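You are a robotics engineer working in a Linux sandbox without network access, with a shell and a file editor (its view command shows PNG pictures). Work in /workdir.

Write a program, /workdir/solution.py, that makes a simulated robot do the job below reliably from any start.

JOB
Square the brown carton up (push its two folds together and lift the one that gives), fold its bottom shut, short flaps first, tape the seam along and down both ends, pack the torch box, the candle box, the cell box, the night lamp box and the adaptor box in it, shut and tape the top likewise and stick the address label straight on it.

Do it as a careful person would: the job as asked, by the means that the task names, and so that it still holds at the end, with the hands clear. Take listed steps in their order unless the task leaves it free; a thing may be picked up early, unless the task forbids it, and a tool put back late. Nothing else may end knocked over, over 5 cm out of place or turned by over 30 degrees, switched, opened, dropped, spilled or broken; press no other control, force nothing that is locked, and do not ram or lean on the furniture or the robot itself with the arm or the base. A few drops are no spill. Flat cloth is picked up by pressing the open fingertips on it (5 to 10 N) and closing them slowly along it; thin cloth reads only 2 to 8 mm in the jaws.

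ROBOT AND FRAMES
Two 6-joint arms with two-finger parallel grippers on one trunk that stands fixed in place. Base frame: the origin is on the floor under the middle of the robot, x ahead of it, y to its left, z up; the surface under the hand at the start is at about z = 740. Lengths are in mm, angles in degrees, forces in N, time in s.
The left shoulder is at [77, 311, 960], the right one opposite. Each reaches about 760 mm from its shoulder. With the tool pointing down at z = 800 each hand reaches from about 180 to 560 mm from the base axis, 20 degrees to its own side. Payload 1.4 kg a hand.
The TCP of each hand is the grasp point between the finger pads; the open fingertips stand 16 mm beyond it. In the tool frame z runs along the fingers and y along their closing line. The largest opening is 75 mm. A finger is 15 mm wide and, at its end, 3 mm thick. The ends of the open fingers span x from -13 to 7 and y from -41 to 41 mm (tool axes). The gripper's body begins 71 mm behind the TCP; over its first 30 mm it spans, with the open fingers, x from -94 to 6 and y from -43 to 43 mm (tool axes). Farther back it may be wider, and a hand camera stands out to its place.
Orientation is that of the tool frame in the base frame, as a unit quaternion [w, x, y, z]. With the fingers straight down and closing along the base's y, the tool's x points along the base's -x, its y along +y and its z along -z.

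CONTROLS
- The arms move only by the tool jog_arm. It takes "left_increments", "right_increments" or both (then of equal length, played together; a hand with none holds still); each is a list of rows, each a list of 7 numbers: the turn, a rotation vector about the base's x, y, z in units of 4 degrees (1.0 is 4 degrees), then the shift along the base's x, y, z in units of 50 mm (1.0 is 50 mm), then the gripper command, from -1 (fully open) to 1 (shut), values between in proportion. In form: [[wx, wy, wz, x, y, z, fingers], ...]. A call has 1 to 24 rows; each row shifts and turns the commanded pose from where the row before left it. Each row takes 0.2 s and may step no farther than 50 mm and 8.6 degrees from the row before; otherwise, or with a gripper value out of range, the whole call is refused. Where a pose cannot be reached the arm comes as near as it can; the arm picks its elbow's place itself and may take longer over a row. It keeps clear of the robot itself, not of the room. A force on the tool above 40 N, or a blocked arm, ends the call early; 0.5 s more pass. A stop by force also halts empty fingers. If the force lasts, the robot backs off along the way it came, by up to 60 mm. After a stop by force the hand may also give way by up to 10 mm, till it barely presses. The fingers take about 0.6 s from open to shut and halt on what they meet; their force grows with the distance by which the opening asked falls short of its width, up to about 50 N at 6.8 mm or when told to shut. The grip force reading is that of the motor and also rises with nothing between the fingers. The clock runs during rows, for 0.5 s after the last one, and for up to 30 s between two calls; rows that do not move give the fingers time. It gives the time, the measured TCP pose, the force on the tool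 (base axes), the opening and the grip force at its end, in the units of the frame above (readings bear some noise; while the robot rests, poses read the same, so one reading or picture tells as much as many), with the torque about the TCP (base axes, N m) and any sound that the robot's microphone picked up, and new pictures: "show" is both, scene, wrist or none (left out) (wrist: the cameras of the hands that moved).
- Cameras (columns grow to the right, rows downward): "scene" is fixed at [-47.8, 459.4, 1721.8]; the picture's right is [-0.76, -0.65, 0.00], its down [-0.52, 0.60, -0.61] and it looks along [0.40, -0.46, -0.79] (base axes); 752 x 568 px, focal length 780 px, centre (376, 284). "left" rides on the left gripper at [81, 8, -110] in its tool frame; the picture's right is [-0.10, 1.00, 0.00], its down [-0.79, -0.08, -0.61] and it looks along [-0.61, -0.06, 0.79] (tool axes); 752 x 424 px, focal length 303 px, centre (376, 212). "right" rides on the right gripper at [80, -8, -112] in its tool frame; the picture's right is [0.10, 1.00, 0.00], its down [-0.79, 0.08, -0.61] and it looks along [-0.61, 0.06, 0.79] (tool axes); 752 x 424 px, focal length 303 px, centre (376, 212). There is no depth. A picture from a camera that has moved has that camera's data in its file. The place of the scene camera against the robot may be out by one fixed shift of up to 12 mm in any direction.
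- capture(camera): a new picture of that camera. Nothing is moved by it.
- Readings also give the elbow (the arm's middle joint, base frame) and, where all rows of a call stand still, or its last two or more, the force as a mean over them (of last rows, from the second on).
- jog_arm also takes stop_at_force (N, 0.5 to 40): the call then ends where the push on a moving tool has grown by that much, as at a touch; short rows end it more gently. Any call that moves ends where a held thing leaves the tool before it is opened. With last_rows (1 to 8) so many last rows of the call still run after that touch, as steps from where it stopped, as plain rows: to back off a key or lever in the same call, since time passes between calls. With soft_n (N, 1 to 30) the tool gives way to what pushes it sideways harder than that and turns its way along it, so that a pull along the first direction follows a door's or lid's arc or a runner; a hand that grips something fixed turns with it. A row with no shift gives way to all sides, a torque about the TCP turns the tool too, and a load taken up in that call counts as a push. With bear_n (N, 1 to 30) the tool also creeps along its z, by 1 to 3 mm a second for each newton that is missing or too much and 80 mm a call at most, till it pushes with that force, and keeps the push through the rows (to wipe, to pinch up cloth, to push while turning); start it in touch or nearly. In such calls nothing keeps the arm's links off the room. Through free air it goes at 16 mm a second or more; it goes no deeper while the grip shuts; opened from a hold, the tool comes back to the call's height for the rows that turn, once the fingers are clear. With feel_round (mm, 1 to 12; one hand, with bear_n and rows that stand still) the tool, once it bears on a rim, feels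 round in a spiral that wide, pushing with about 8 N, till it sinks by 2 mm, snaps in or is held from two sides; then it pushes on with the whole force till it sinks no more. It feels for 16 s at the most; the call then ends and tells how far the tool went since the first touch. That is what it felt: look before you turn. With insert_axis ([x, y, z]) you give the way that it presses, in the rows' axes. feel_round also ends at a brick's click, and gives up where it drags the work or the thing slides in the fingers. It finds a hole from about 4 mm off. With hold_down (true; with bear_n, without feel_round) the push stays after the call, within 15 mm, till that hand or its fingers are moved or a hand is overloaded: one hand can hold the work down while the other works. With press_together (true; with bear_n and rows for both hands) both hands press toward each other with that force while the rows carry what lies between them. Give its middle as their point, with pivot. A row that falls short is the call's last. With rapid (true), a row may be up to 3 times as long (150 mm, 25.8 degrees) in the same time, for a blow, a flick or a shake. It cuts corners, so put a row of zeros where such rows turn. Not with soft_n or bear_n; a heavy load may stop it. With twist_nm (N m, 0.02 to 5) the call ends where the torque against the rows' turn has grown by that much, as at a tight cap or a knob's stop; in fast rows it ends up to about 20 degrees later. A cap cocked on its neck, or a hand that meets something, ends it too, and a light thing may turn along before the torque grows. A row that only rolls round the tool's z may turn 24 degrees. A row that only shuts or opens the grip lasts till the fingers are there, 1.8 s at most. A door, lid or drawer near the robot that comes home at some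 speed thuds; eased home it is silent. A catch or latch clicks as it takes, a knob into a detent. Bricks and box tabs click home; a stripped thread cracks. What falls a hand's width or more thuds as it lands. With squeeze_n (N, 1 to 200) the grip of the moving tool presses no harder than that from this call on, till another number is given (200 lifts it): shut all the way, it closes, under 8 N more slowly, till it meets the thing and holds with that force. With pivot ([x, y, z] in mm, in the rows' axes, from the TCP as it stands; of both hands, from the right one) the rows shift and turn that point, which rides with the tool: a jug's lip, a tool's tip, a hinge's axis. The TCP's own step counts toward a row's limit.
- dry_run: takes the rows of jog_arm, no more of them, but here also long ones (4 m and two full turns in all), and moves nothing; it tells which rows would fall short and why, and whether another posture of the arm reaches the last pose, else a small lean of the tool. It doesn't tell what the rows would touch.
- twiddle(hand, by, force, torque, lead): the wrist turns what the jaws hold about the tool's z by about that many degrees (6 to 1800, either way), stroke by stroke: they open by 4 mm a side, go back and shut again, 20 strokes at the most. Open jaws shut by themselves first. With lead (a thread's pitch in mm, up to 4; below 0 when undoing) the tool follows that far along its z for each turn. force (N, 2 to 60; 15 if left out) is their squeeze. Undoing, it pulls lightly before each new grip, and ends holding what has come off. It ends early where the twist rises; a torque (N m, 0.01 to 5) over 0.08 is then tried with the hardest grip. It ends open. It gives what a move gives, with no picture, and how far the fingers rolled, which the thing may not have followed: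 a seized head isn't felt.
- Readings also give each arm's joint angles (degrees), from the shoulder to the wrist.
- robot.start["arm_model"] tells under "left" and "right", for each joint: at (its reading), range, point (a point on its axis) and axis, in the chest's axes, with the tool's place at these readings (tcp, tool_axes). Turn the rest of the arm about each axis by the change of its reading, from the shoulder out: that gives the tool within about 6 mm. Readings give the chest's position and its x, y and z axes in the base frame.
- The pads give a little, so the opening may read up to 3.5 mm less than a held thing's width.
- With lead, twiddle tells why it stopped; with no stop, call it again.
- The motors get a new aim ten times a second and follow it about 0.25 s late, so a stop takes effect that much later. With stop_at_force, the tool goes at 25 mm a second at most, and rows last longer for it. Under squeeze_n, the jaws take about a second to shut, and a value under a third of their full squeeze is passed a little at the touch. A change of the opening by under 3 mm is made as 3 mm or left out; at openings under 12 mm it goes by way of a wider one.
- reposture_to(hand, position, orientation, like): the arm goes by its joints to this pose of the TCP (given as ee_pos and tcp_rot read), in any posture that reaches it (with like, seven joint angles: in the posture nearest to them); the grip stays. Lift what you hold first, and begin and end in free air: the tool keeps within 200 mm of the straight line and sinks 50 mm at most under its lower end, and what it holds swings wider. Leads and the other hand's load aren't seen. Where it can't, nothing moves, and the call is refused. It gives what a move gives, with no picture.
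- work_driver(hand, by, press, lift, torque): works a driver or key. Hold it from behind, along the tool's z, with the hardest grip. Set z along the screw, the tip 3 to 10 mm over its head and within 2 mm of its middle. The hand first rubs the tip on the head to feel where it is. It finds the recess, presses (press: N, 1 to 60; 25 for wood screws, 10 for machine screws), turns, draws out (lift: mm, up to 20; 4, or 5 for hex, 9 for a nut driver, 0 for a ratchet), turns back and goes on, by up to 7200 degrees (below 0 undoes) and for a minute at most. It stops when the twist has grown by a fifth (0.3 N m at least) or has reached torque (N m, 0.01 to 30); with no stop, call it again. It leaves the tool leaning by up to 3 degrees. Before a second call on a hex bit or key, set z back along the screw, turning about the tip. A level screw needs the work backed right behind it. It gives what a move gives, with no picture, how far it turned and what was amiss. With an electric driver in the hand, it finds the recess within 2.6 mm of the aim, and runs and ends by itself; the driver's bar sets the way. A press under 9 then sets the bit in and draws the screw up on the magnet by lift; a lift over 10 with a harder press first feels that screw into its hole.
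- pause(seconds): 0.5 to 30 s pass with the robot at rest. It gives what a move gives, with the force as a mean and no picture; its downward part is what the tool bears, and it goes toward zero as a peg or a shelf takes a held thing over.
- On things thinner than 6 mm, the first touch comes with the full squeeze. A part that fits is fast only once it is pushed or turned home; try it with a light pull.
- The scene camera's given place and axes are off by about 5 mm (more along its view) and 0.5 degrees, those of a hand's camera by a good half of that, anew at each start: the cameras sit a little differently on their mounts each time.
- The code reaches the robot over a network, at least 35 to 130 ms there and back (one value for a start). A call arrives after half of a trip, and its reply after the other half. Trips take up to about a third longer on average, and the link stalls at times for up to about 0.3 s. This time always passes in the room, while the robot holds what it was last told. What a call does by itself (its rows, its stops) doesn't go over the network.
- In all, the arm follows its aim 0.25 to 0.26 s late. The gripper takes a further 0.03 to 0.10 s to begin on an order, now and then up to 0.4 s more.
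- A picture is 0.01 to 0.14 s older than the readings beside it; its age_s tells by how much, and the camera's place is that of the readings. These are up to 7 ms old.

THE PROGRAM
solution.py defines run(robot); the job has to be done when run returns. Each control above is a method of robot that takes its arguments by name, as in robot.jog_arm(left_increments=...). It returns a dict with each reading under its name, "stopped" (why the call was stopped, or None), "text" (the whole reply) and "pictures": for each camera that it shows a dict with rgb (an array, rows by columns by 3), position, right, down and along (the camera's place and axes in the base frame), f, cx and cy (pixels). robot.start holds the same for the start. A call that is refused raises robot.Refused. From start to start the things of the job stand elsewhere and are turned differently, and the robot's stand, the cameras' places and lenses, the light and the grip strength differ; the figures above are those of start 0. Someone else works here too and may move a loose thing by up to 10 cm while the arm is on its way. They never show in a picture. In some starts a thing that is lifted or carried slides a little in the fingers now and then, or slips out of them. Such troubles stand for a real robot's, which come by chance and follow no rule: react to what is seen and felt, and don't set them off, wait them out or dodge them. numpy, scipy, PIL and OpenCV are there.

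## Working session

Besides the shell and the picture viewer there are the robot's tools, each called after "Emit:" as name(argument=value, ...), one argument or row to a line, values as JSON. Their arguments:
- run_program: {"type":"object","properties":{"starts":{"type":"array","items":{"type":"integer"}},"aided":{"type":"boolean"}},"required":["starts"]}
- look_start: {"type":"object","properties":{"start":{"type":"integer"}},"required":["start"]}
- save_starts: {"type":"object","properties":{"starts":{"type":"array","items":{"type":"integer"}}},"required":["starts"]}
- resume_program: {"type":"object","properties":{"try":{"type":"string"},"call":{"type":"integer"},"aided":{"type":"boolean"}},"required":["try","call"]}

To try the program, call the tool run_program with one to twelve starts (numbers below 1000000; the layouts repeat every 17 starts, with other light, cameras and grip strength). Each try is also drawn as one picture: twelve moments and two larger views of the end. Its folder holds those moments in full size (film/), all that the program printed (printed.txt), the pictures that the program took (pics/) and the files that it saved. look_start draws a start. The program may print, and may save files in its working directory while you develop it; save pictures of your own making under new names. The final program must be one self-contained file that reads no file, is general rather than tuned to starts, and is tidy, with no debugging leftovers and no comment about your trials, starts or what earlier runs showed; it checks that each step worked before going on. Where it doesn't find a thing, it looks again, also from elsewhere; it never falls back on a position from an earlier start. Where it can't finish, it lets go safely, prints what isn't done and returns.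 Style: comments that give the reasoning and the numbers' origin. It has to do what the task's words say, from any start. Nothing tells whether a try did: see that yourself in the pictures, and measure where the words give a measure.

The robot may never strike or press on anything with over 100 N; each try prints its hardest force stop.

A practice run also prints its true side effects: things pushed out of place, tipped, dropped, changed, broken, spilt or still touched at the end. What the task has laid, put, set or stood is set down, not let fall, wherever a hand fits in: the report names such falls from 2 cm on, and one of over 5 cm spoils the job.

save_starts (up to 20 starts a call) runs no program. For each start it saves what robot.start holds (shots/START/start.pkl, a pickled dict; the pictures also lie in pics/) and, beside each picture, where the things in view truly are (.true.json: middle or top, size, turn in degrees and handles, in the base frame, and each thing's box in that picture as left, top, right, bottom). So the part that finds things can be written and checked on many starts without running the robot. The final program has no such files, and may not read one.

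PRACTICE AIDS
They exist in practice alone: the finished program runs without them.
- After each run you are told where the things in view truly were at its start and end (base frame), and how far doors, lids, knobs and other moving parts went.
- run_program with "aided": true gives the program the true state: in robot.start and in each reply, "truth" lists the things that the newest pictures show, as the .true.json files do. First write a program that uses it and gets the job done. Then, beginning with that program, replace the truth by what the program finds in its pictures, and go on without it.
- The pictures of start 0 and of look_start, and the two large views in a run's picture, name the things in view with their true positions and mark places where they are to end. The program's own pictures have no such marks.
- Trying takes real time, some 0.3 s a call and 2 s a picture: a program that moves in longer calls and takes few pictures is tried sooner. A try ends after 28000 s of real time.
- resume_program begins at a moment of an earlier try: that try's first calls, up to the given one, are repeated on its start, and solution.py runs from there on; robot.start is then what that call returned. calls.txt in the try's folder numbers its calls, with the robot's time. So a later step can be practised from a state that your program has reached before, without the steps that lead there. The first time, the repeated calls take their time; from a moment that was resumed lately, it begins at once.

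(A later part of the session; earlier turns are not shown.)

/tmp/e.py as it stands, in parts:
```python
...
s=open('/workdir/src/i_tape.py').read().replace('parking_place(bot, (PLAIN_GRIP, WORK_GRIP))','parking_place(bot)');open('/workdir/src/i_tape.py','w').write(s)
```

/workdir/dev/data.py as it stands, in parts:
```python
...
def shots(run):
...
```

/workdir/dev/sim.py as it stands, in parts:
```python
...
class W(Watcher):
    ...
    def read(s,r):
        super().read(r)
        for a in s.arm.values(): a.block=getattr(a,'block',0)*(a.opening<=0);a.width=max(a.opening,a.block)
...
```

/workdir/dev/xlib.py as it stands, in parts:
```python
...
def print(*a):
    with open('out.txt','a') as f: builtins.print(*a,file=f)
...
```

```bash
cd /workdir; for s in 68 69 72 73 76 77 78 79; do echo "--- $s"; awk '/== 2 folding/{p=1} /== 3 /{p=0} p' runs/060_start$s/out.txt | grep -v "^ *view" | sed -E 's/ rw=[0-9]+//g; s/\. / /g; s/  +/ /g; s/(\| )+/| /g' | awk '/plan fold the flaps/{n++} n==2' | cut -c1-150 | head -14; done
```

```text
--- 68
 plan fold the flaps [ 15 50 -32.2 -22.2 -0.2 -29.9 -3 28 50 -3.4 -9.3 -15.8 -19.6 0.4] risk 0.21
 see #213 carton 0.92 [430 -20 865.] -39.1 c 88.1 [86 -6 85 1.] err [ 1 -2 -2.] | [376, -71, 866] yaw -38.0 tilt 90 bbf=-3 fbf=-2 lbf=89 lw=88 rbf=89
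 4 l [-4 4 -1.] 2.7 r [-6 -2 0.] 2.1
 12 l [ 3 3 -3.] 3.7 r [ 4 -1 -5.] 3.3
 25 l [11 3 -6.] 7.1 r [ 10 -1 -13.] 6.4
!! TROUBLE a flap jams
 #220 [376, -68, 866] yaw -38.0 tilt 90 bbf=37 btf=4 fbf=14 ftf=-2 lbf=89 lw=88 rbf=89
 see #229 carton 0.95 [449 10 860.] -39.5 c 87.5 [85 14 87 4.] err [-0 -0 -6.] | [396, -43, 866] yaw -39.0 tilt 90 bbf=15 btf=2 fbf=2 lbf=89 lw=87 rbf
--- 69
 plan fold the flaps [ 12.2 50 -26.6 -23.1 -0.3 -74.5 1.5 18.7 50 21.1 14 13.7 52.5 -1.2] risk 0.26
 see #271 carton 0.96 [424 49 867.] -37.3 c 87.6 [86 -0 86 0.] err [-3 2 1.] | [376, -12, 866] yaw -37.0 tilt 90 btf=2 lbf=88 lw=88 rbf=90
 4 l [-4 3 -1.] 2.7 r [-3 -2 -0.] 3.1
 12 l [ 4 3 -2.] 3.9 r [ 5 -2 -4.] 4.7
 25 l [13 3 -5.] 7.7 r [10 -3 -9.] 7.8
 42 l [ 3 3 -4.] 8.5 r [ 2 -3 -9.] 8.4
 #279 [377, -8, 866] yaw -38.0 tilt 90 bbf=40 btf=2 fbf=43 lbf=89 lw=87 rbf=90
 #280 [377, -8, 866] yaw -38.0 tilt 90 bbf=40 btf=2 fbf=43 lbf=89 lw=87 rbf=90
 60 l [-5 4 -6.] 6.9
 #282 [377, -8, 866] yaw -38.0 tilt 90 bbf=71 btf=2 fbf=43 lbf=89 lw=87 rbf=90
 74 l [-7 3 -0.] 4.8
 86 l [0 1 1.] 5.0
 #285 [381, -3, 866] yaw -38.0 tilt 90 bbf=90 btf=6 fbf=36 lbf=90 lw=88 rbf=90
 60 r [ 4 -2 3.] 7.3
--- 72
 plan fold the flaps [ 0.8 50 -33 -24.7 -0.2 -51.5 -1.5 13 50 6.8 30.9 12.1 15.7 -2.6] risk 0.23
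 see #264 carton 0.96 [452 6 866.] -35.8 c 87.5 [91 -1 95 -2.] err [-2 1 -1.] | [506, 70, 866] yaw 145.0 tilt 90 lbf=96 lw=87 rbf=97
 4 l [-6 4 -3.] 2.1 r [-4 -0 -1.] 2.8
 12 l [ 3 5 -3.] 2.9 r [ 4 -2 -4.] 4.0
 25 l [13 5 -6.] 6.8 r [11 -4 -8.] 7.4
 42 l [11 5 -6.] 10.0 r [ 1 -5 -8.] 7.6
 #272 [504, 70, 866] yaw 146.0 tilt 90 bbf=42 fbf=28 lbf=88 lw=88 rbf=93
 #273 [504, 70, 866] yaw 146.0 tilt 90 bbf=42 fbf=29 lbf=88 lw=88 rbf=93
 60 l [-14 5 -7.] 5.8
 #275 [504, 70, 866] yaw 146.0 tilt 90 bbf=42 fbf=80 lbf=90 lw=88 rbf=93
 74 l [-12 5 -1.] 2.3
 86 l [-0 0 -2.] 2.2
 #278 [508, 75, 866] yaw 146.0 tilt 90 bbf=35 fbf=90 ftf=5 lbf=90 lw=88 rbf=93
 60 r [ 1 -5 -3.] 6.4
--- 73
 plan fold the flaps [ 25.6 50 -33.3 -21.2 -0.2 -20.8 -1.7 20 49.5 9.4 24 20.5 5.2 -1.6] risk 0.21
 see #185 carton 0.97 [427 -25 867.] -37.2 c 87.5 [87 -2 85 -1.] err [-4 3 1.] | [475, 34, 866] yaw 143.0 tilt 90 lbf=92 lw=87 rbf=88
 4 l [-4 3 -4.] 2.8 r [-5 0 0.] 2.4
 12 l [ 3 3 -6.] 3.8 r [ 4 -1 -7.] 3.6
 25 l [11 3 -7.] 7.0 r [ 11 -3 -11.] 6.9
 42 l [ 6 3 -7.] 8.7 r [ 6 -5 -11.] 8.8
 #194 [476, 36, 866] yaw 143.0 tilt 90 bbf=35 fbf=36 lbf=92 lw=87 rbf=88
 #195 [476, 36, 866] yaw 143.0 tilt 90 bbf=35 fbf=36 lbf=92 lw=87 rbf=88
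 60 l [-6 3 -9.] 6.8
 #197 [476, 36, 866] yaw 143.0 tilt 90 bbf=35 fbf=73 lbf=92 lw=87 rbf=88
 74 l [-9 0 -5.] 4.1
 86 l [ 1 -0 -4.] 4.5
 #200 [478, 37, 866] yaw 143.0 tilt 90 bbf=34 fbf=90 ftf=3 lbf=92 lw=87 rbf=90
 60 r [ 0 -5 -9.] 6.1
--- 76
 plan fold the flaps [ 9 48.5 -29 -18.3 -0.3 3.1 -0 9.9 50 22.8 -12.1 -8.6 -64.2 1.1] risk 0.31
 see #211 carton 0.93 [437 4 864.] -35.8 c 87.5 [86 -2 93 -3.] err [-1 -0 -2.] | [489, 67, 866] yaw 144.0 tilt 90 fbf=-2 lbf=89 lw=87 rbf=92
 4 l [-4 2 -1.] 2.7 r [-6 -3 -1.] 2.3
 12 l [ 4 2 -1.] 3.8 r [ 4 -2 -6.] 3.6
 25 l [13 2 -4.] 7.5 r [ 12 -2 -11.] 7.1
 42 l [ 6 2 -5.] 9.4 r [ 11 -2 -14.] 10.0
 #218 [489, 71, 866] yaw 144.0 tilt 90 bbf=25 fbf=38 lbf=88 lw=88 rbf=90
 #219 [489, 71, 866] yaw 144.0 tilt 90 bbf=25 fbf=38 lbf=88 lw=88 rbf=90
 60 l [-6 3 -7.] 7.4
 #221 [490, 72, 866] yaw 144.0 tilt 90 bbf=28 fbf=72 ftf=3 lbf=89 lw=88 rbf=90
 74 l [-7 1 -3.] 5.4
 86 l [-1 -1 -4.] 5.0
 #224 [494, 77, 866] yaw 144.0 tilt 90 bbf=20 fbf=90 ftf=8 lbf=90 lw=88 rbf=90
 60 r [ 11 1 -19.] 9.3
--- 77
 plan fold the flaps [ 28 50 -32.2 -18.5 -0.9 4.7 -2.1 15.4 49.4 20.9 -7 -11 -69.4 -3 ] risk 0.25
 see #256 carton 0.94 [435 -28 866.] -37.4 c 87.5 [89 -3 89 -3.] err [ 0 -1 -0.] | [487, 34, 866] yaw 143.0 tilt 90 bbf=-2 fbf=-2 lbf=94 lw=87 rbf=94
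 4 l [-3 3 -2.] 3.0 r [-6 -3 1.] 2.3
 12 l [ 4 2 -4.] 4.3 r [ 4 -2 -5.] 3.5
 25 l [13 2 -6.] 8.1 r [ 11 -1 -10.] 6.8
 42 l [ 14 0 -12.] 10.0 r [ 8 -1 -11.] 9.2
 #264 [487, 33, 866] yaw 142.0 tilt 90 bbf=34 btf=2 fbf=23 lbf=90 lw=87 rbf=90
 #265 [487, 33, 866] yaw 142.0 tilt 90 bbf=34 btf=2 fbf=23 lbf=90 lw=87 rbf=90
 60 l [ 22 -0 -13.] 10.0
 #267 [483, 28, 866] yaw 142.0 tilt 90 bbf=40 btf=7 fbf=24 ftf=-5 lbf=90 lw=87 rbf=90
!! TROUBLE a flap jams
 #269 [466, 1, 862] yaw 149.0 tilt 88 bbf=58 btf=4 ftf=-22 lbf=90 lw=87 rbf=90
 see #279 carton 0.91 [433 -38 866.] -34.0 c 88.4 [83 9 85 28.] err [-1 4 2.] | [481, 23, 866] yaw 147.0 tilt 90 bbf=31 fbf=9 ftf=-4 lbf=89 lw=88 rbf=
--- 78
 plan fold the flaps [ 26.8 50 -34.8 -19.3 -0.1 -63.5 -1.7 24.7 50 -0.7 35.1 11.4 1.6 -2.2] risk 0.25
 see #202 carton 0.95 [421 -40 865.] -41.6 c 88.0 [86 -3 85 -1.] err [-1 2 -1.] | [367, -103, 866] yaw -41.0 tilt 90 bbf=-2 btf=2 fbf=-2 lbf=89 lw=88 
 4 l [-5 6 -4.] 2.5 r [-3 1 1.] 3.1
 12 l [ 3 5 -5.] 3.5 r [ 4 -1 -3.] 4.4
 25 l [12 4 -8.] 7.0 r [11 -3 -7.] 7.6
 42 l [ 15 1 -14.] 10.0 r [ 3 -5 -11.] 8.5
 #209 [366, -106, 866] yaw -40.0 tilt 90 bbf=17 fbf=44 ftf=2 lbf=89 lw=88 rbf=91
 #210 [366, -106, 866] yaw -40.0 tilt 90 bbf=17 fbf=44 ftf=2 lbf=89 lw=88 rbf=91
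!! TROUBLE a flap jams
 #212 [362, -112, 866] yaw -40.0 tilt 90 bbf=17 btf=-6 fbf=50 ftf=8 lbf=89 lw=88 rbf=91
 see #222 carton 0.93 [431 -34 863.] -40.3 c 88.9 [87 5 87 25.] err [ 1 -1 -3.] | [377, -96, 866] yaw -40.0 tilt 90 bbf=5 fbf=26 lbf=88 lw=89 rbf=90
--- 79
 plan fold the flaps [ 12.1 50 -31 -21.5 -0.1 4.7 -2.7 23.7 48.7 15.8 23.6 12.9 6.5 -3 ] risk 0.19
 see #201 carton 0.91 [425 -18 865.] -39.5 c 88.3 [89 -4 85 -1.] err [-3 1 -1.] | [370, -78, 866] yaw -38.0 tilt 90 btf=2 lbf=89 lw=88 rbf=94
 4 l [-5 5 -2.] 2.5 r [-4 -1 -0.] 2.8
 12 l [ 3 4 -4.] 3.4 r [ 5 -2 -5.] 4.2
 25 l [12 4 -8.] 7.0 r [ 10 -2 -11.] 7.3
 42 l [ 7 4 -11.] 9.0 r [ 11 -2 -22.] 10.0
 #208 [373, -73, 866] yaw -38.0 tilt 90 bbf=39 btf=5 fbf=16 ftf=-4 lbf=89 lw=88 rbf=94
 #209 [373, -73, 866] yaw -38.0 tilt 90 bbf=39 btf=5 fbf=16 ftf=-4 lbf=89 lw=88 rbf=94
 60 l [ -7 4 -14.] 6.8
 #211 [373, -73, 866] yaw -38.0 tilt 90 bbf=76 btf=6 fbf=16 ftf=-4 lbf=89 lw=88 rbf=94
 74 l [-11 0 -5.] 3.6
 86 l [-0 -1 -1.] 3.5
 #214 [380, -65, 866] yaw -39.0 tilt 90 bbf=90 btf=6 fbf=6 ftf=-2 lbf=90 lw=88 rbf=94
 60 r [ 4 -2 -22.] 7.2
```

```bash
cd /workdir; ls runs/060_start68/pics | grep png | sed -n '42,80p' | tr '\n' ' '; cat dev/pic.py | head -30; grep -n "^[A-Z_, ]* = " src/h_carton.py src/d_things.py
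```

```text
153_right.png 154_scene.png 169_scene.png 175_scene.png 181_left.png 182_right.png 183_scene.png 186_left.png 187_right.png 188_scene.png 200_left.png 201_right.png 202_scene.png 207_left.png 208_right.png 209_scene.png 216_scene.png 218_scene.png 226_scene.png 232_left.png 233_right.png 234_scene.png 238_left.png 239_right.png 240_scene.png 247_scene.png 254_left.png 255_right.png 256_scene.png 261_left.png 262_right.png 263_scene.png 272_scene.png 278_left.png 279_right.png 280_scene.png 284_left.png 285_right.png 286_scene.png """python dev/pic.py cols scale [@l,t,r,b] RUN:n,n,n ...  -> /tmp/m.png  (RUN like 41.12)"""
import sys,cv2,numpy as np,pickle,glob,os
exec(open('/workdir/dev/data.py').read().split('def rgb')[0])
cols,k=int(sys.argv[1]),float(sys.argv[2]);ims=[];crop=None
if os.path.exists('/tmp/m.png'): os.remove('/tmp/m.png')
for a in sys.argv[3:]:
    if a[0]=='@': crop=[int(v) for v in a[1:].split(',')] if a[1:] else None;continue
    r,ns=a.split(':');S=shots('%03d_start%s'%(int(r.split('.')[0]),r.split('.')[1]))
    for n in ns.split(','):
        s=min(S,key=lambda s:abs(s['n']-int(n)));im=cv2.imread(s['file'])
        if crop: im=im[crop[1]:crop[3],crop[0]:crop[2]]
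        im=np.uint8(255*(cv2.resize(im,None,fx=k,fy=k,interpolation=cv2.INTER_AREA if k<1 else cv2.INTER_CUBIC)/255.)**.8);cv2.putText(im,'%s #%d'%(r,s['n']),(3,14),0,.5,(0,255,255));ims.append(im)
h,w=(max(i.shape[j] for i in ims) for j in (0,1));ims=[np.pad(i,((0,h-i.shape[0]),(0,w-i.shape[1]),(0,0))) for i in ims]
while len(ims)%cols: ims.append(ims[0]*0)
cv2.imwrite('/tmp/m.png',np.vstack([np.hstack(ims[i:i+cols]) for i in range(0,len(ims),cols)]))
src/h_carton.py:8:LEDGE = -(DEPTH / 2 + FLAP)     # where the lower long flap ends, 4 mm beyond the short one on it
src/h_carton.py:9:CAGE = 29.5, 51.0               # how far from the fold the fingertips lie on its two walls
src/h_carton.py:10:BESIDE = 27.0                   # drawn out this far, the lower finger passes the fold by 1 cm
src/h_carton.py:11:AJAR = 7.0                      # from this angle on, the folds give to a push
src/h_carton.py:12:CRACKED = 36.0                  # any wider, and the upper layer meets the hand on the ledge
src/h_carton.py:13:WALL_STOP = 135.0               # creases spring back by a third, so from here to square
src/h_carton.py:16:PINNING = vec(4, 0, -20)
src/h_carton.py:17:SQUARING_BOUNDS = {False: ((17, -35, -20, -10, -42), (24, 15, 35, 45, -30)),    # flat
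src/h_carton.py:446:KEPT, OVERFOLD, SHUT = 0.58, 150.0, 89.0
src/h_carton.py:447:SHORT_STEPS, LONG_STEPS = (6, 20, 40, 60, 80, 96, 115, 132, 143), (4, 12, 25, 42, 60, 74, 86)
src/h_carton.py:448:HARDEST_PUSH = 10.0     # newtons; a free flap gives to less
src/d_things.py:5:TABLE, TABLE_SIZE = 740.0, vec(700, 930, 1)
src/d_things.py:6:LENGTH, WIDTH, DEPTH, FLAP, CARD = 220.0, 150.0, 102.0, 75.0, 3.5   # from crease to crease
src/d_things.py:7:FAR, LEFT, NEAR, RIGHT = range(4)       # the carton's sides, counted round its z from its +x
src/d_things.py:8:UPPER, LOWER = range(2)
src/d_things.py:9:BOXES = {"torch box": (125, 38, 38), "candle box": (130, 46, 30), "cell box": (68, 48, 24),
src/d_things.py:11:BOX_COLOURS = dict(zip(BOXES, ("black", "white", "orange", "blue", "green")))
src/d_things.py:12:LABEL, LABEL_LEVEL = vec(114, 76, 0.3), TABLE + 75
src/d_things.py:13:BOARD_LEAN, BOARD_LEVEL = 30.0, TABLE + 133
src/d_things.py:16:GUN_LEVEL = TABLE + 29
src/d_things.py:17:HANDLE = vec(128, 19.5, 31)
src/d_things.py:18:ROLL, ROLL_RADIUS, HUB_RADIUS = vec(129.3, 26.3, 0), 54.0, 37.0
src/d_things.py:19:ROLLER, ROLLER_RADIUS = vec(234.2, -33.2, 0), 12.0
src/d_things.py:20:GUN_WEIGHT, GUN_BALANCE = 4.0, vec(135, 15, 0)
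src/d_things.py:21:ON_NOSE = rx(-90) @ rz(45)      # standing on roll and roller, with the handle in the air
src/d_things.py:29:BODY = [block((0, 0, 832), (330, 900, 66)), block((0, 0, 1300), (80, 80, 900)),
```

```bash
cd /workdir; cat src/c_motion.py
```

```text
# ---------------------------------------------------------------------------------------------
# Moving. The joints are soft, so the command leads them: by their give under the force that is
# wanted, by their friction, and by whatever lag the last reading still showed.
# ---------------------------------------------------------------------------------------------

FRICTION = vec(0.15, 0.5, 0.35, 0.25, 0.25, 0.25)   # degrees by which a moving joint trails
ROW_TIME, ROW_SHIFT, ROW_TURN, ROWS = 0.2, 48.0, 8.3, 24
NO_PUSH = (vec(0, 0, 0), vec(0, 0, 0))


class Trouble(Exception):
    """A step has not worked."""


class Arm(Linkage):
    """What is known about one arm. Readings and commands are those of the `ideal` linkage."""

    least_bend = 12.0       # toward a pose that is out of reach, the elbow keeps off its stop

    def __init__(self, hand):
        super().__init__(hand)
        self.ideal = Linkage(hand)
        self.offset = np.zeros(6)       # true joint angles less their readings
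        self.reading = self.command = None
        self.anchored = False           # whether the command is known, not just estimated
        self.opening = self.width = FULL_OPENING
        self.force = np.zeros(3)
        self.lag = np.zeros(6)
        self.sense = np.zeros(6)        # the way in which each joint last moved
        self.push = NO_PUSH             # (force in base axes, point in the tool frame)
        self.weight = NO_PUSH           # likewise, to bear what is carried
        self.holds = self.held = None   # the name of what is carried, and that thing

    @property
    def q(self):
        return self.ideal.joints(self.reading)[0] + self.offset

    @property
    def pose(self):
        return self.tool_pose(self.q)

    @property
    def load(self):
        return None if self.held is None else fill(self.held.blocks(), 45)

    def spare(self, q):
        return np.minimum(super().spare(q), super().spare(q - self.offset))

    def lead(self, q, push):
        return sum(self.give(q, *load) for load in (push, self.weight) if load is not NO_PUSH) - self.offset

    def commands(self, path, push):
        """The joint commands that take the arm through the joint angles of `path`."""
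        out, before = [self.ideal.joints(self.command)[0]], self.q
        for q in path:
            self.sense = np.where(np.abs(q - before) > 0.15, np.sign(q - before), self.sense)
            out.append(np.clip(q + self.lead(q, push) + self.lag + FRICTION * self.sense,
                               JOINT_LOW + [0, 0, 2, 0, 0, 0], JOINT_HIGH))
            before = q
        self.push = push
        return np.array(out)

    def lag_now(self):
        return (self.ideal.joints(self.command)[0] - self.q - self.lead(self.q, self.push)
                - FRICTION * self.sense)


class Motion:
    """Both arms, moved along paths of joint angles."""

    def __init__(self, robot):
        self.robot, self.heard = robot, ""
        self.arm = {hand: Arm(hand) for hand in HANDS}
        self.read(robot.start)
        for hand, arm in self.arm.items():
            arm.opening = arm.width
            self.anchor(hand)

    def read(self, reply):
        self.reply = reply
        self.heard += "".join(line for line in reply["text"].splitlines() if "heard" in line)
        for hand, arm in self.arm.items():
            arm.reading = shift(reply[hand + "_ee_pos"])
            arm.reading[:3, :3] = Rotation.from_quat(np.roll(reply[hand + "_tcp_rot"], -1)).as_matrix()
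            arm.width, arm.force = reply[hand + "_width"], vec(*reply[hand + "_contact_force"])

    def send(self, poses, **options):
        """Command these poses, one a row. False if the robot would not go all the way."""
        rows = {}
        for hand, way in poses.items():
            arm, way = self.arm[hand], np.concatenate([[self.arm[hand].command], way])
            turns = rotation_vector(way[1:] @ inverse(way[:-1])) / 4
            fingers = np.full((len(turns), 1), np.clip(1 - 2 * arm.opening / FULL_OPENING, -1, 1))
            rows[hand] = np.hstack([turns, np.diff(origin(way), axis=0) / 50, fingers]).tolist()
            arm.command = way[-1]
        for first in range(0, len(turns), ROWS):
            part = {hand + "_increments": r[first:first + ROWS] for hand, r in rows.items()}
            self.read(self.robot.jog_arm(**part, **options))
            stopped = self.reply["stopped"]
            if stopped or "out of reach" in self.reply["text"]:
                for hand in HANDS if stopped else poses:
                    self.anchor(hand)
                if stopped:
                    raise Trouble(str(stopped))
                return False
        return True

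    def anchor(self, hand):
        """After a call has ended early the command is unknown; this sets it to the reading."""
        arm, reply = self.arm[hand], self.reply
        arm.command, arm.lag, arm.push, arm.anchored = arm.reading, np.zeros(6), NO_PUSH, True
        try:
            self.read(self.robot.reposture_to(
                hand=hand, position=list(reply[hand + "_ee_pos"]),
                orientation=list(reply[hand + "_tcp_rot"]), like=list(reply[hand + "_joint angles"])))
        except self.robot.Refused:
            arm.anchored = False
            arm.command = arm.ideal.tool_pose(arm.q - arm.offset + arm.give(arm.q, -arm.force, (0, 0, 0)))

    def follow(self, paths, pushes=None, speed=80.0, learn=0.0):
        """Take the arms through equally long paths of joint angles, ending with the given pushes.

        `learn` is the share of a free hand's remaining error that later commands make up for."""
        knots = {h: self.arm[h].commands(path, (pushes or {}).get(h, NO_PUSH))
                 for h, path in paths.items()}
        count = len(next(iter(knots.values())))

        def poses_at(times):
            return {h: self.arm[h].ideal.tool_pose(vec(*[np.interp(times, range(count), j) for j in k.T]))
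                    for h, k in knots.items()}

        fine = np.linspace(0, count - 1, 24 * count)
        step = min(ROW_SHIFT, speed * ROW_TIME)
        turn = min(ROW_TURN, step / 3)      # a degree swings the wrist by about 3 mm
        lengths = np.max([np.maximum(norm(np.diff(origin(p), axis=0)) / step,
                                     norm(rotation_vector(p[1:] @ inverse(p[:-1]))) / turn)
                          for p in poses_at(fine).values()], 0)
        along = np.r_[0, np.cumsum(lengths + 1e-9)]
        # Fast moves begin and end with shorter rows, so that the soft wrist does not swing.
        ramp = [0.3, 0.65] if speed > 100 and along[-1] > 1 else []
        sizes = np.cumsum(ramp + [1] * int(np.ceil(along[-1] - 2 * sum(ramp))) + ramp[::-1])
        done = self.send(poses_at(np.interp(sizes / sizes[-1] * along[-1], along, fine)))
        for arm in [self.arm[hand] for hand in paths if done]:
            if not arm.push[0].any():
                arm.lag = arm.lag + learn * (arm.lag_now() - arm.lag)
        return done

    def move(self, poses, pushes=None, speed=80.0, learn=0.0):
        """The same for one tool pose, or a list of them, for each hand."""
        paths = {h: self.arm[h].joints(np.reshape(p, (-1, 4, 4)))[0] for h, p in poses.items()}
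        return self.follow(paths, pushes, speed, learn)

    def settle(self, poses, within=1.5, speed=80.0):
        """Go to poses in free air and correct until the fingertips are there."""
        for _ in range(4):
            self.move(poses, speed=speed, learn=0.9)
            if any(norm(self.arm[hand].force) > 15 for hand in poses):     # more than the joints' friction
                raise Trouble("something is in the hand's way")
            if all(norm(origin(self.arm[h].pose) - origin(p)) < within for h, p in poses.items()):
                break

    def relax(self, *hands):
        """Forget the lag that was learnt under a load."""
        for hand in hands:
            self.arm[hand].lag = np.zeros(6)

    def fingers(self, hand, opening, squeeze=200, rows=3):
        """Open or shut one hand at rest; gives the width that it then reads."""
        arm = self.arm[hand]
        arm.opening = opening
        self.send({hand: [arm.command] * rows}, squeeze_n=squeeze)
        return arm.width

    def wait(self, seconds):
        self.read(self.robot.pause(seconds=seconds))
```

```bash
cd /workdir; python - <<'E'
import pickle
exec(open('dev/data.py').read().split('def rgb')[0])
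for r in ('060_start68','060_start79','060_start78'):
    print(r,[(s['n'],s['file'].split('_')[-1][:1]) for s in shots(r) if 200<s['n']<280])
E
```

```text
060_start68 [(205, 'l'), (206, 'r'), (207, 's'), (211, 'l'), (212, 'r'), (213, 's'), (220, 's'), (227, 'l'), (228, 'r'), (229, 's'), (233, 'l'), (234, 'r'), (235, 's'), (244, 's'), (249, 'l'), (250, 'r'), (251, 's'), (255, 'l'), (256, 'r'), (257, 's'), (265, 's'), (266, 's'), (268, 's'), (271, 's'), (275, 's'), (278, 's')]
060_start79 [(201, 's'), (208, 's'), (209, 's'), (211, 's'), (214, 's'), (218, 's'), (221, 's'), (229, 'l'), (230, 'r'), (231, 's'), (234, 'l'), (235, 'r'), (236, 's'), (247, 'l'), (248, 'r'), (249, 's'), (253, 'l'), (254, 'r'), (255, 's'), (260, 's'), (263, 's'), (270, 's'), (272, 's'), (276, 's')]
060_start78 [(201, 'r'), (202, 's'), (209, 's'), (210, 's'), (212, 's'), (220, 'l'), (221, 'r'), (222, 's'), (226, 'l'), (227, 'r'), (228, 's'), (237, 's'), (242, 'l'), (243, 'r'), (244, 's'), (248, 'l'), (249, 'r'), (250, 's'), (258, 's'), (259, 's'), (261, 's'), (264, 's'), (272, 'l'), (273, 'r'), (274, 's'), (278, 'l'), (279, 'r')]
```

```bash
cd /workdir; python dev/pic.py 3 1.5 @230,130,560,420 60.68:213,220,265 60.79:201,208 60.78:209
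```

```text
(no output)
```

View /tmp/m.png

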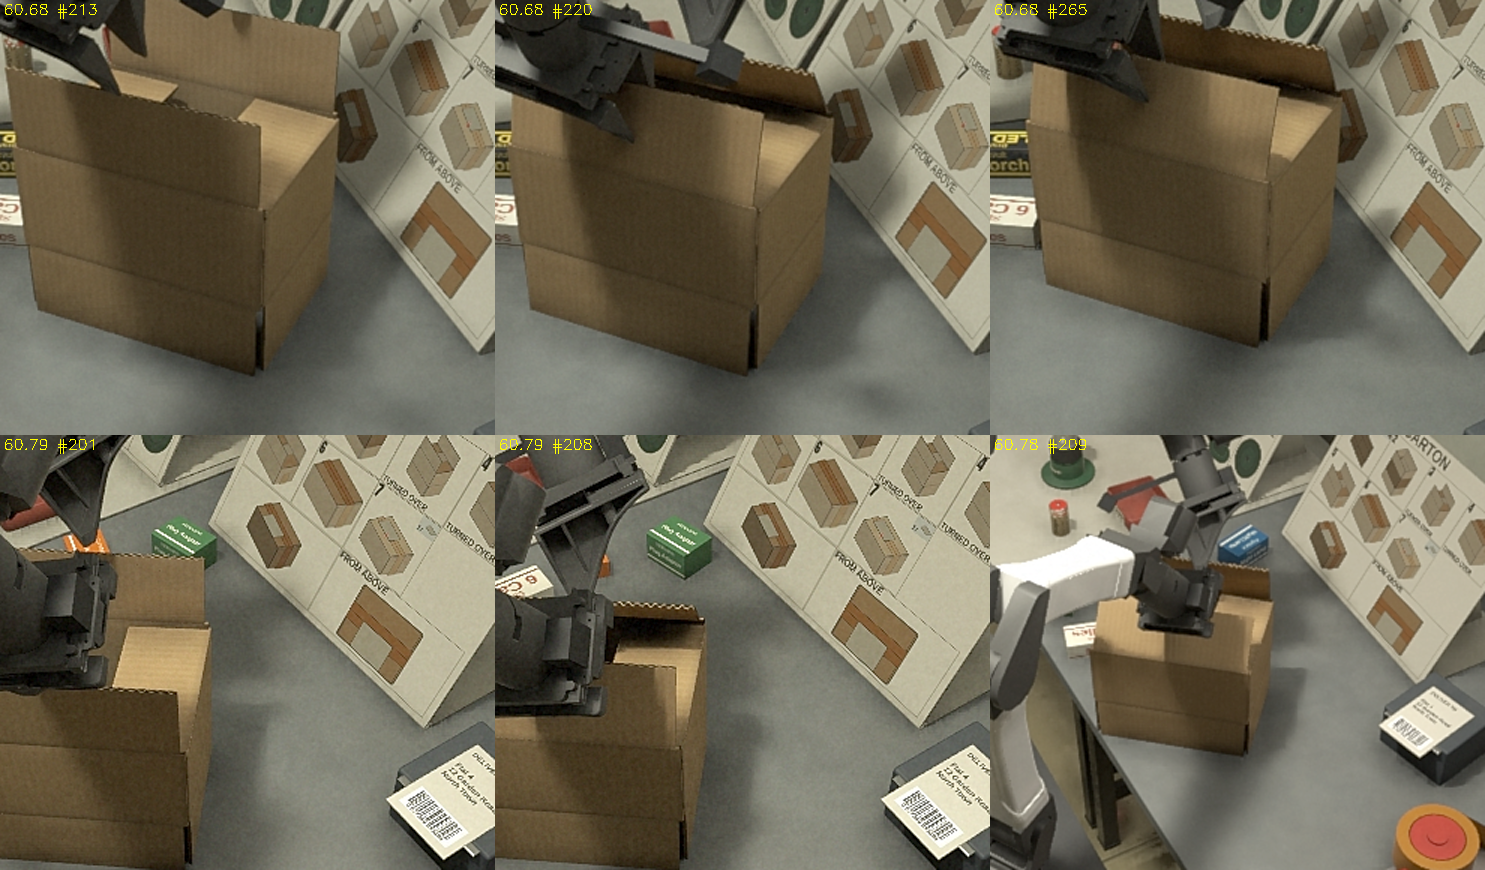

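```bash
cd /workdir; for s in 060_start72 060_start73 060_start79 053_start54 053_start57; do echo "--- $s"; awk '/== 1[01] folding/{p=1;next} /^== /{p=0} p' runs/$s/out.txt | grep -v "^ *view" | sed -E 's/ rw=[0-9]+//g; s/ [a-z]bf=[0-9]+//g; s/\. / /g; s/  +/ /g; s/(\| )+/| /g; s/tilt 90//' | grep -v "^ see\|why" | cut -c1-130 | awk '{ if ($1 ~ /^[0-9.]+$/) printf "%s;", $0; else print "\n" $0}' | grep -v '^$' | head -24; done
```

```text
--- 060_start72
 plan fold the flaps [ 3.3 44.9 -19.8 -13.7 -0.1 15.6 -11.4 12.2 50 12.5 30.2 21.1 38 8.2] risk 0.30
 plan fold the flaps [ 28 16.5 12.9 14.3 14.6 77.6 21.8 -0.1 12.4 40 28.4 0.1 12.8 -21 ] risk 3.11
 6 l [-5 -1 2.] 2.4 r [-8 -1 1.] 2.0; 20 l [ 2 -2 0.] 2.9 r [ 7 -3 1.] 4.2; 40 l [ 6 -1 -13.] 4.6 r [14 -1 -0.] 8.3;
 #638 [479, 170, 792] yaw -22.0  ltf=32 lw=87 rtf=22
 60 l [ -2 -2 -12.] 4.2 r [-13 -3 4.] 4.4;
 #640 [479, 170, 792] yaw -22.0  ltf=62 lw=87 rtf=71
 80 l [-2 -2 12.] 3.6 r [-2 -5 17.] 3.7; 96 l [ 1 -3 8.] 3.8 r [ 4 -2 9.] 5.0;
 #643 [476, 171, 792] yaw -23.0  ltf=94 lw=87 rtf=92
 115 l [-6 -2 0.] 2.1; 132 l [3 0 1.] 3.1; 143 l [-4 -0 1.] 3.8; 150.0 l [-9 -0 -0.] 3.8; 150.0 l [-9 -1 -0.] 3.8;
 #651 [476, 171, 792] yaw -23.0  ltf=150 lw=87 rtf=104
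 plan make way for the flap [0.5 6.8 0.2] risk 0.23
 12 l [-0 1 0.] 3.9; 25 l [ 9 1 -1.] 6.7; 42 l [3 2 1.] 7.5;
 #662 [476, 171, 792] yaw -23.0  btf=-5 ftf=36 ltf=91 lw=88 rtf=106
 60 l [-4 2 1.] 6.4;
 #664 [476, 171, 792] yaw -23.0  btf=-5 ftf=62 ltf=91 lw=88 rtf=106
 74 l [-1 -1 2.] 6.0; 86 l [ 1 -5 -1.] 6.3;
 #667 [476, 171, 792] yaw -23.0  btf=-5 ftf=84 ltf=91 lw=88 rtf=106
 4 r [-8 -1 1.] 2.0; 12 r [ 2 -3 -2.] 2.6; 25 r [11 -6 -6.] 5.9; 42 r [ 3 -8 -5.] 6.8;
 #679 [476, 171, 792] yaw -23.0  btf=38 ftf=90 ltf=91 lw=88 rtf=90
 60 r [-7 -9 -6.] 4.9;
 #681 [476, 171, 792] yaw -23.0  btf=67 ftf=90 ltf=91 lw=88 rtf=90
 74 r [-5 -7 -2.] 3.5; 86 r [ 1 -1 3.] 3.8; 89.0 r [3 3 3.] 4.8;
 #685 [476, 171, 792] yaw -23.0  btf=84 ftf=90 ltf=91 lw=88 rtf=90
--- 060_start73
 plan fold the flaps [ 28 31.2 -32.9 -40 -2.7 32.3 -9.2 26.8 50 -12.5 -30.8 21.6 55.6 12.5] risk 0.36
 plan fold the flaps [ 28 13.1 18.1 25.1 0 75.3 22.5 14.8 18.5 39.7 21.6 6.3 6 -21.2] risk 0.86
 6 l [-5 0 2.] 2.6 r [-8 -1 -4.] 2.0; 20 l [2 0 1.] 3.1 r [ 7 -1 -3.] 4.2; 40 l [ 3 0 -1.] 3.9 r [14 -1 -5.] 8.5;
 #589 [465, 109, 792] yaw -28.0  ftf=-2 ltf=37 lw=87 rtf=21
 60 l [ 1 -0 -0.] 4.2 r [-12 -3 -1.] 4.9;
 #591 [465, 109, 792] yaw -28.0  ftf=-2 ltf=59 lw=87 rtf=71
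 80 l [ 5 2 15.] 5.6 r [-6 -5 12.] 3.1; 96 l [0 0 7.] 5.7 r [ 6 -4 10.] 4.9;
 #594 [464, 110, 792] yaw -28.0  ftf=-2 ltf=96 lw=87 rtf=91
 115 l [-9 0 -5.] 3.0; 132 l [ 3 1 -1.] 3.8; 143 l [-3 0 -3.] 3.8; 150.0 l [-4 1 -2.] 3.8; 150.0 l [-4 1 -2.] 3.8;
 #602 [464, 110, 792] yaw -28.0  ftf=-2 ltf=150 lw=87 rtf=101
 plan make way for the flap [-5.8 12.7 0.2] risk 0.20
 4 l [-5 1 1.] 2.4; 12 l [3 1 1.] 3.5; 25 l [10 1 -1.] 6.4; 42 l [ 3 1 -1.] 7.4;
 #615 [464, 110, 792] yaw -28.0  btf=-5 ftf=38 ltf=92 lw=87 rtf=101
 60 l [-3 1 -0.] 6.5;
 #617 [464, 110, 792] yaw -28.0  btf=-5 ftf=62 ltf=90 lw=87 rtf=101
 74 l [-5 1 2.] 5.0; 86 l [ 0 -0 -1.] 5.0;
 #620 [464, 110, 792] yaw -28.0  btf=-5 ftf=85 ltf=90 lw=87 rtf=101
 4 r [-3 -1 1.] 3.0; 12 r [ 3 -0 -0.] 3.9; 25 r [ 7 -1 -1.] 6.1; 42 r [ 4 -1 -2.] 7.2;
 #632 [464, 110, 792] yaw -28.0  btf=38 ftf=90 ltf=90 lw=87 rtf=90
 60 r [-2 0 -2.] 6.5;
 #634 [464, 110, 792] yaw -28.0  btf=63 ftf=90 ltf=90 lw=87 rtf=90
 74 r [-1 -1 1.] 6.2; 86 r [-2 -5 -2.] 5.6; 89.0 r [-2 -5 -2.] 5.0;
 #638 [464, 110, 792] yaw -28.0  btf=90 ftf=90 ltf=90 lw=87 rtf=90
--- 060_start79
 plan fold the flaps [ 5.2 43.1 -21.7 -28.9 -24 21.9 -10.2 23.2 48.5 -4.6 25.9 0.4 52.9 13 ] risk 0.20
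 plan fold the flaps [ 28 13.2 1.4 -9.8 -15.3 -52.3 17.9 14.3 23.1 36.9 25.3 15 -3.5 -23.6] risk 0.69
 6 l [ 0 -0 -0.] 4.1 r [-3 -2 -2.] 3.2; 20 l [ 12 2 -13.] 7.7 r [10 -2 -6.] 6.3;
!! TROUBLE a flap jams
 #671 [401, -28, 792] yaw 151.0  btf=5 ftf=-5 ltf=2 lw=88 rtf=2
 plan fold the flaps [ 9.8 40.3 -16.8 -33.4 -24 18.8 -10.9 -1.6 39.9 16.1 2.2 0.1 51.6 12.1] risk 0.28
 plan fold the flaps [ 28 14.2 14.7 17.8 0 80 17.5 4.2 26.8 28.3 22 2.1 7 -21 ] risk 0.43
 6 l [1 1 1.] 4.3 r [-2 0 -1.] 3.3; 20 l [ 13 0 -10.] 8.2 r [11 -0 -4.] 6.7;
!! TROUBLE a flap jams
 #696 [369, -8, 792] yaw 147.0  btf=5 ftf=-5 ltf=2 lw=88 rtf=2
 plan fold the flaps [ 12.1 50 -12 -28.4 -24 3.3 -9 10.1 50 8.7 13.9 0.1 58.5 12.1] risk 0.18
 plan fold the flaps [ 28 13.7 -11.1 10.8 -15 -92.1 17.8 16.1 35.6 31.7 19.2 8.7 16.5 -21 ] risk 0.32
 6 l [ 0 2 -1.] 4.1 r [-2 -2 -1.] 3.3; 20 l [ 12 2 -13.] 7.5 r [12 -2 -3.] 6.9;
!! TROUBLE a flap jams
 #720 [338, 16, 792] yaw 142.0  btf=5 ftf=-5 ltf=2 lw=88 rtf=2
 #726 [298, 49, 792] yaw 138.0  btf=5 ftf=-5 lw=88
END 11 folding the top: a flap jams
--- 053_start54
 plan fold the flaps [ 27.7 45.4 -17.9 -32.3 -24 11.2 -10.9 28 36.9 14.2 3.9 0.1 51.6 13 ] risk 0.24
 plan fold the flaps [ 28 12.5 16.6 21.8 0 76.7 17 2.4 20 32.8 23.5 4.1 7.5 -21 ] risk 1.05
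 6 l [-5 0 1.] 2.4 r [-7 -2 -1.] 2.0; 20 l [ 2 0 -0.] 3.2 r [ 7 -2 -2.] 4.1; 40 l [-0 0 -0.] 3.2 r [13 -2 -4.] 8.0;
 #582 [401, 4, 792] yaw 151.0  btf=-2 ltf=23 lw=87 rtf=40
 60 l [-2 0 -0.] 2.7 r [-13 -4 0.] 4.1;
 #584 [401, 4, 792] yaw 151.0  btf=-2 ltf=71 lw=87 rtf=62
 80 l [ 3 3 16.] 3.7 r [-2 -5 16.] 3.6; 96 l [ 3 2 13.] 4.5 r [ 3 -4 11.] 4.4;
 #587 [399, 4, 792] yaw 151.0  btf=-2 ltf=93 lw=87 rtf=94
 115 l [-5 -0 2.] 2.9; 132 l [1 1 3.] 3.3; 143 l [3 1 0.] 4.1; 150.0 l [-2 1 -1.] 3.8; 150.0 l [-3 1 -1.] 3.8;
 #595 [399, 4, 792] yaw 151.0  btf=-2 ltf=101 lw=87 rtf=148
 plan make way for the flap [-5.8 10.9 1.1] risk 0.22
 4 l [-6 1 0.] 2.2; 12 l [ 2 3 -1.] 2.8; 25 l [11 5 -3.] 6.1; 42 l [ 4 6 -2.] 7.2;
 #608 [399, 4, 792] yaw 151.0  btf=36 ftf=-4 ltf=101 lw=87 rtf=90
 60 l [-3 6 -2.] 6.2;
 #610 [399, 4, 792] yaw 151.0  btf=63 ftf=-4 ltf=101 lw=87 rtf=90
 74 l [-4 6 7.] 5.1; 86 l [-1 5 6.] 4.8;
 #613 [399, 4, 792] yaw 151.0  btf=86 ftf=-4 ltf=101 lw=87 rtf=90
 4 r [-4 -1 2.] 2.8; 12 r [ 1 -2 1.] 3.2; 25 r [ 6 -1 0.] 5.2; 42 r [ 3 -1 0.] 6.0;
 #625 [399, 4, 792] yaw 151.0  btf=90 ftf=38 ltf=90 lw=87 rtf=90
 60 r [-0 -0 -0.] 5.9;
 #627 [399, 4, 792] yaw 151.0  btf=90 ftf=59 ltf=90 lw=87 rtf=90
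 74 r [ 1 -0 5.] 6.3; 86 r [ 1 -1 5.] 6.5; 89.0 r [-1 -1 4.] 6.3;
 #631 [399, 4, 792] yaw 151.0  btf=90 ftf=87 ltf=90 lw=87 rtf=90
--- 053_start57
 plan fold the flaps [ 6.6 48.2 -16.8 -40 -12.5 1.3 -11 24.2 50 -7.6 -31.9 21.7 56.6 12.6] risk 0.31
 plan fold the flaps [ 28 11 -1.6 13.1 -23.6 -83 22.5 9.5 22.7 32.3 20 2.7 10.7 -21.2] risk 0.37
 6 l [-2 -0 0.] 3.3 r [-8 -2 3.] 2.0; 20 l [ 5 -0 -2.] 4.8 r [ 6 -2 -0.] 3.9; 40 l [ 1 -0 -3.] 5.2 r [12 -2 -1.] 7.6;
 #628 [384, -55, 792] yaw 148.0  ltf=24 lw=88 rtf=40
 60 l [ 0 0 -3.] 5.3 r [-10 -2 3.] 4.6;
 #630 [384, -55, 792] yaw 148.0  ltf=68 lw=88 rtf=61
 80 l [2 4 9.] 5.8 r [-3 -3 14.] 3.7; 96 l [-1 4 2.] 5.4 r [ 2 -3 10.] 4.4;
 #633 [380, -53, 792] yaw 147.0  ltf=94 lw=88 rtf=96
 115 l [-4 3 -3.] 4.0; 132 l [-5 0 -4.] 2.7; 143 l [ 2 1 -2.] 3.8; 150.0 l [-6 0 -4.] 3.8; 150.0 l [-5 -1 -4.] 3.8;
 #641 [380, -53, 792] yaw 147.0  ltf=103 lw=88 rtf=146
 plan make way for the flap [-4.5 15 1.2] risk 0.24
 4 l [-6 2 -0.] 2.3; 12 l [ 3 4 -2.] 3.3; 25 l [11 6 -5.] 6.7; 42 l [ 7 7 -4.] 8.8;
 #654 [380, -53, 792] yaw 147.0  btf=32 ftf=-5 ltf=106 lw=88 rtf=88
 60 l [-7 9 -4.] 6.8;
 #656 [380, -53, 792] yaw 147.0  btf=68 ftf=-5 ltf=106 lw=88 rtf=89
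 74 l [-7 9 2.] 4.6; 86 l [-2 7 2.] 4.1;
 #659 [380, -53, 792] yaw 147.0  btf=88 ftf=-5 ltf=106 lw=88 rtf=90
 4 r [-5 0 2.] 2.5; 12 r [ 2 -0 0.] 3.0; 25 r [ 8 -0 -1.] 5.5; 42 r [ 3 1 -0.] 6.3;
 #670 [380, -53, 792] yaw 147.0  btf=90 ftf=38 ltf=90 lw=88 rtf=91
 60 r [-1 2 -0.] 6.0;
 #672 [380, -53, 792] yaw 147.0  btf=90 ftf=60 ltf=90 lw=88 rtf=91
 74 r [-2 0 2.] 5.6; 86 r [ 0 -4 -1.] 5.7; 89.0 r [-2 -5 -1.] 5.0;
 #676 [380, -53, 792] yaw 147.0  btf=90 ftf=90 ltf=90 lw=88 rtf=91
```

```bash
cd /workdir; grep -n "see.*carton\|==\|TROUBLE" runs/060_start79/out.txt | sed -E 's/ rw=[0-9]+//g; s/ [a-z]bf=9[0-9]//g; s/\. / /g; s/  +/ /g' | cut -c1-190 | sed -n '9,200p' | awk 'NR%1==0' | tail -42
```

```text
115: see #249 carton 0.95 [437 -26 863.] -38.3 c 87.6 [91 50 89 -9.] err [ 2 1 -3.] | [378, -86, 866] yaw -37.0 tilt 90 bbf=50 btf=7 fbf=-10 ftf=-5 lbf=88 lw=88
117: see #255 carton 0.93 [435 -26 864.] -38.1 c 87.3 [ 90 50 84 -10.] err [-0 1 -2.] | [378, -86, 866] yaw -37.0 tilt 90 bbf=50 btf=7 fbf=-10 ftf=-5 lbf=88 lw=88
136: see #283 carton 0.96 [436 -24 864.] -38.1 c 87.2 [92 53 90 50.] err [-0 -0 -2.] | [379, -83, 866] yaw -37.0 tilt 90 bbf=53 btf=9 fbf=52 ftf=-5 lbf=89 lw=88
137:== 3 taping its bottom call 283 t=447 cpu=50
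146: see #314 carton 0.94 [437 -25 865.] -38.1 c 87.6 [92 52 91 51.] err [ 2 -1 -1.] | [379, -83, 866] yaw -37.0 tilt 90 bbf=53 btf=9 fbf=52 ftf=-5 lbf=89 lw=88
152: see #323 carton 0.95 [436 -24 866.] -37.9 c 87.1 [92 50 91 51.] err [ 0 0 -1.] | [379, -83, 866] yaw -37.0 tilt 90 bbf=53 btf=9 fbf=52 ftf=-5 lbf=89 lw=88
153:!! TROUBLE the carton has been moved
157: see #341 carton 0.91 [437 -25 865.] -38.0 c 87.7 [91 52 91 51.] err [ 2 -1 -1.] | [379, -83, 866] yaw -37.0 tilt 90 bbf=53 btf=9 fbf=52 ftf=-5 lbf=89 lw=88
162: see #354 carton 0.95 [437 -25 866.] -38.3 c 88.0 [92 52 91 51.] err [ 2 -2 -0.] | [379, -83, 866] yaw -37.0 tilt 90 bbf=53 btf=9 fbf=52 ftf=-5 lbf=89 lw=88
168: see #363 carton 0.96 [436 -24 866.] -37.9 c 87.1 [92 50 91 51.] err [ 0 0 -0.] | [379, -83, 866] yaw -37.0 tilt 90 bbf=53 btf=9 fbf=52 ftf=-5 lbf=89 lw=88
199:== 4 putting the gun aside call 400 t=618 cpu=63
201:== 5 turning the carton over call 407 t=633 cpu=64
204: see #412 carton 0.97 [435 -25 864.] -38.1 c 87.7 [90 88 90 87.] err [-1 0 -2.] | [379, -84, 866] yaw -37.0 tilt 90 btf=9 ftf=-5 lw=88
206: see #418 carton 0.97 [436 -24 863.] -39.0 c 88.3 [90 91 90 88.] err [ 0 1 -3.] | [379, -84, 866] yaw -37.0 tilt 90 btf=8 ftf=-5 lw=88
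209: see #431 carton 0.88 [503 -65 850.] 59.7 c 88.6 [90 87 90 88.] err [ 0 4 -4.] | [445, -125, 853] yaw 48.0 tilt 88 btf=8 ftf=-5 lw=88
214: see #437 carton 0.93 [505 -68 852.] -118.8 c 92.1 [-0 8 3 -1.] err [ 2 1 -1.] | [445, -125, 853] yaw 48.0 tilt 88 btf=8 ftf=-5 lw=88
217: see #451 carton 0.92 [433 39 792.] -27.3 c 92.0 [ 0 6 3 -4.] err [-1 1 0.] | [394, -32, 792] yaw 154.0 tilt 90 btf=8 ftf=-5 lw=88
220:== 6 packing the torch box call 451 t=705 cpu=75
230: see #471 carton 0.96 [436 36 792.] -27.6 c 92.0 [ 1 10 1 -4.] err [ 1 -1 0.] | [394, -32, 792] yaw 154.0 tilt 90 btf=8 ftf=-5 lw=88
235:== 7 packing the candle box call 480 t=748 cpu=82
245: see #497 carton 0.94 [439 36 792.] -27.5 c 90.9 [-0 9 1 -3.] err [-1 0 0.] | [398, -33, 792] yaw 154.0 tilt 90 btf=8 ftf=-5 ltf=-2 lw=88
250:== 8 packing the cell box call 507 t=786 cpu=90
256:!! TROUBLE the cell box has been moved
260: see #521 carton 0.96 [443 39 792.] -29.3 c 92.3 [-2 7 2 -4.] err [ 1 0 -1.] | [400, -30, 792] yaw 152.0 tilt 90 btf=8 ftf=-5 ltf=-2 lw=88
270: see #541 carton 0.95 [444 36 792.] -29.4 c 91.4 [-1 9 1 -3.] err [ 0 -2 -1.] | [400, -30, 792] yaw 152.0 tilt 90 btf=8 ftf=-5 ltf=-2 lw=88
275:== 9 packing the night lamp box call 550 t=855 cpu=103
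285: see #569 carton 0.93 [444 38 792.] -30.4 c 92.1 [-1 9 1 -4.] err [-1 0 -1.] | [401, -30, 792] yaw 151.0 tilt 90 btf=8 ftf=-5 ltf=-2 lw=88
289:== 10 packing the adaptor box call 578 t=892 cpu=107
299:!! TROUBLE stopped in row 4 (left hand): the held thing left the tool; the commanded pose is now the measured one
301:!! TROUBLE in let_go the adaptor box does not go down
304: see #607 carton 0.93 [443 38 791.] -30.0 c 92.4 [-2 8 3 -3.] err [-1 0 -0.] | [401, -30, 792] yaw 151.0 tilt 90 btf=8 ftf=-5 ltf=-2 lw=88
318: see #641 carton 0.95 [445 37 791.] -30.6 c 92.0 [-1 9 2 -5.] err [-1 -0 -0.] | [401, -30, 792] yaw 151.0 tilt 90 btf=8 ftf=-5 ltf=-2 lw=88
323:== 11 folding the top call 652 t=1000 cpu=127
326: see #657 carton 0.95 [445 39 792.] -30.3 c 92.5 [-2 5 1 -4.] err [ 1 -1 1.] | [401, -29, 792] yaw 151.0 tilt 90 btf=5 ftf=-5 ltf=-2 lw=88
330: see #663 carton 0.95 [444 39 794.] -30.2 c 92.4 [-1 5 0 -4.] err [-0 -0 1.] | [401, -29, 792] yaw 151.0 tilt 90 btf=5 ftf=-5 ltf=-2 lw=88
333:!! TROUBLE a flap jams
337: see #681 carton 0.97 [418 58 792.] -33.9 c 92.3 [ 1 5 1 -3.] err [-1 1 0.] | [370, -9, 792] yaw 147.0 tilt 90 btf=5 ftf=-5 lw=88
341: see #687 carton 0.95 [418 58 793.] -34.0 c 92.7 [ 3 4 1 -4.] err [-1 0 0.] | [370, -9, 792] yaw 147.0 tilt 90 btf=5 ftf=-5 lw=88
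344:!! TROUBLE a flap jams
348: see #706 carton 0.96 [392 80 793.] -38.8 c 92.2 [ 1 5 0 -3.] err [-1 1 1.] | [339, 16, 792] yaw 142.0 tilt 90 btf=5 ftf=-5 ltf=2 lw=88
351: see #712 carton 0.95 [391 78 794.] -38.8 c 92.5 [ 2 4 0 -4.] err [-2 -1 2.] | [339, 16, 792] yaw 142.0 tilt 90 btf=5 ftf=-5 ltf=2 lw=88
354:!! TROUBLE a flap jams
```

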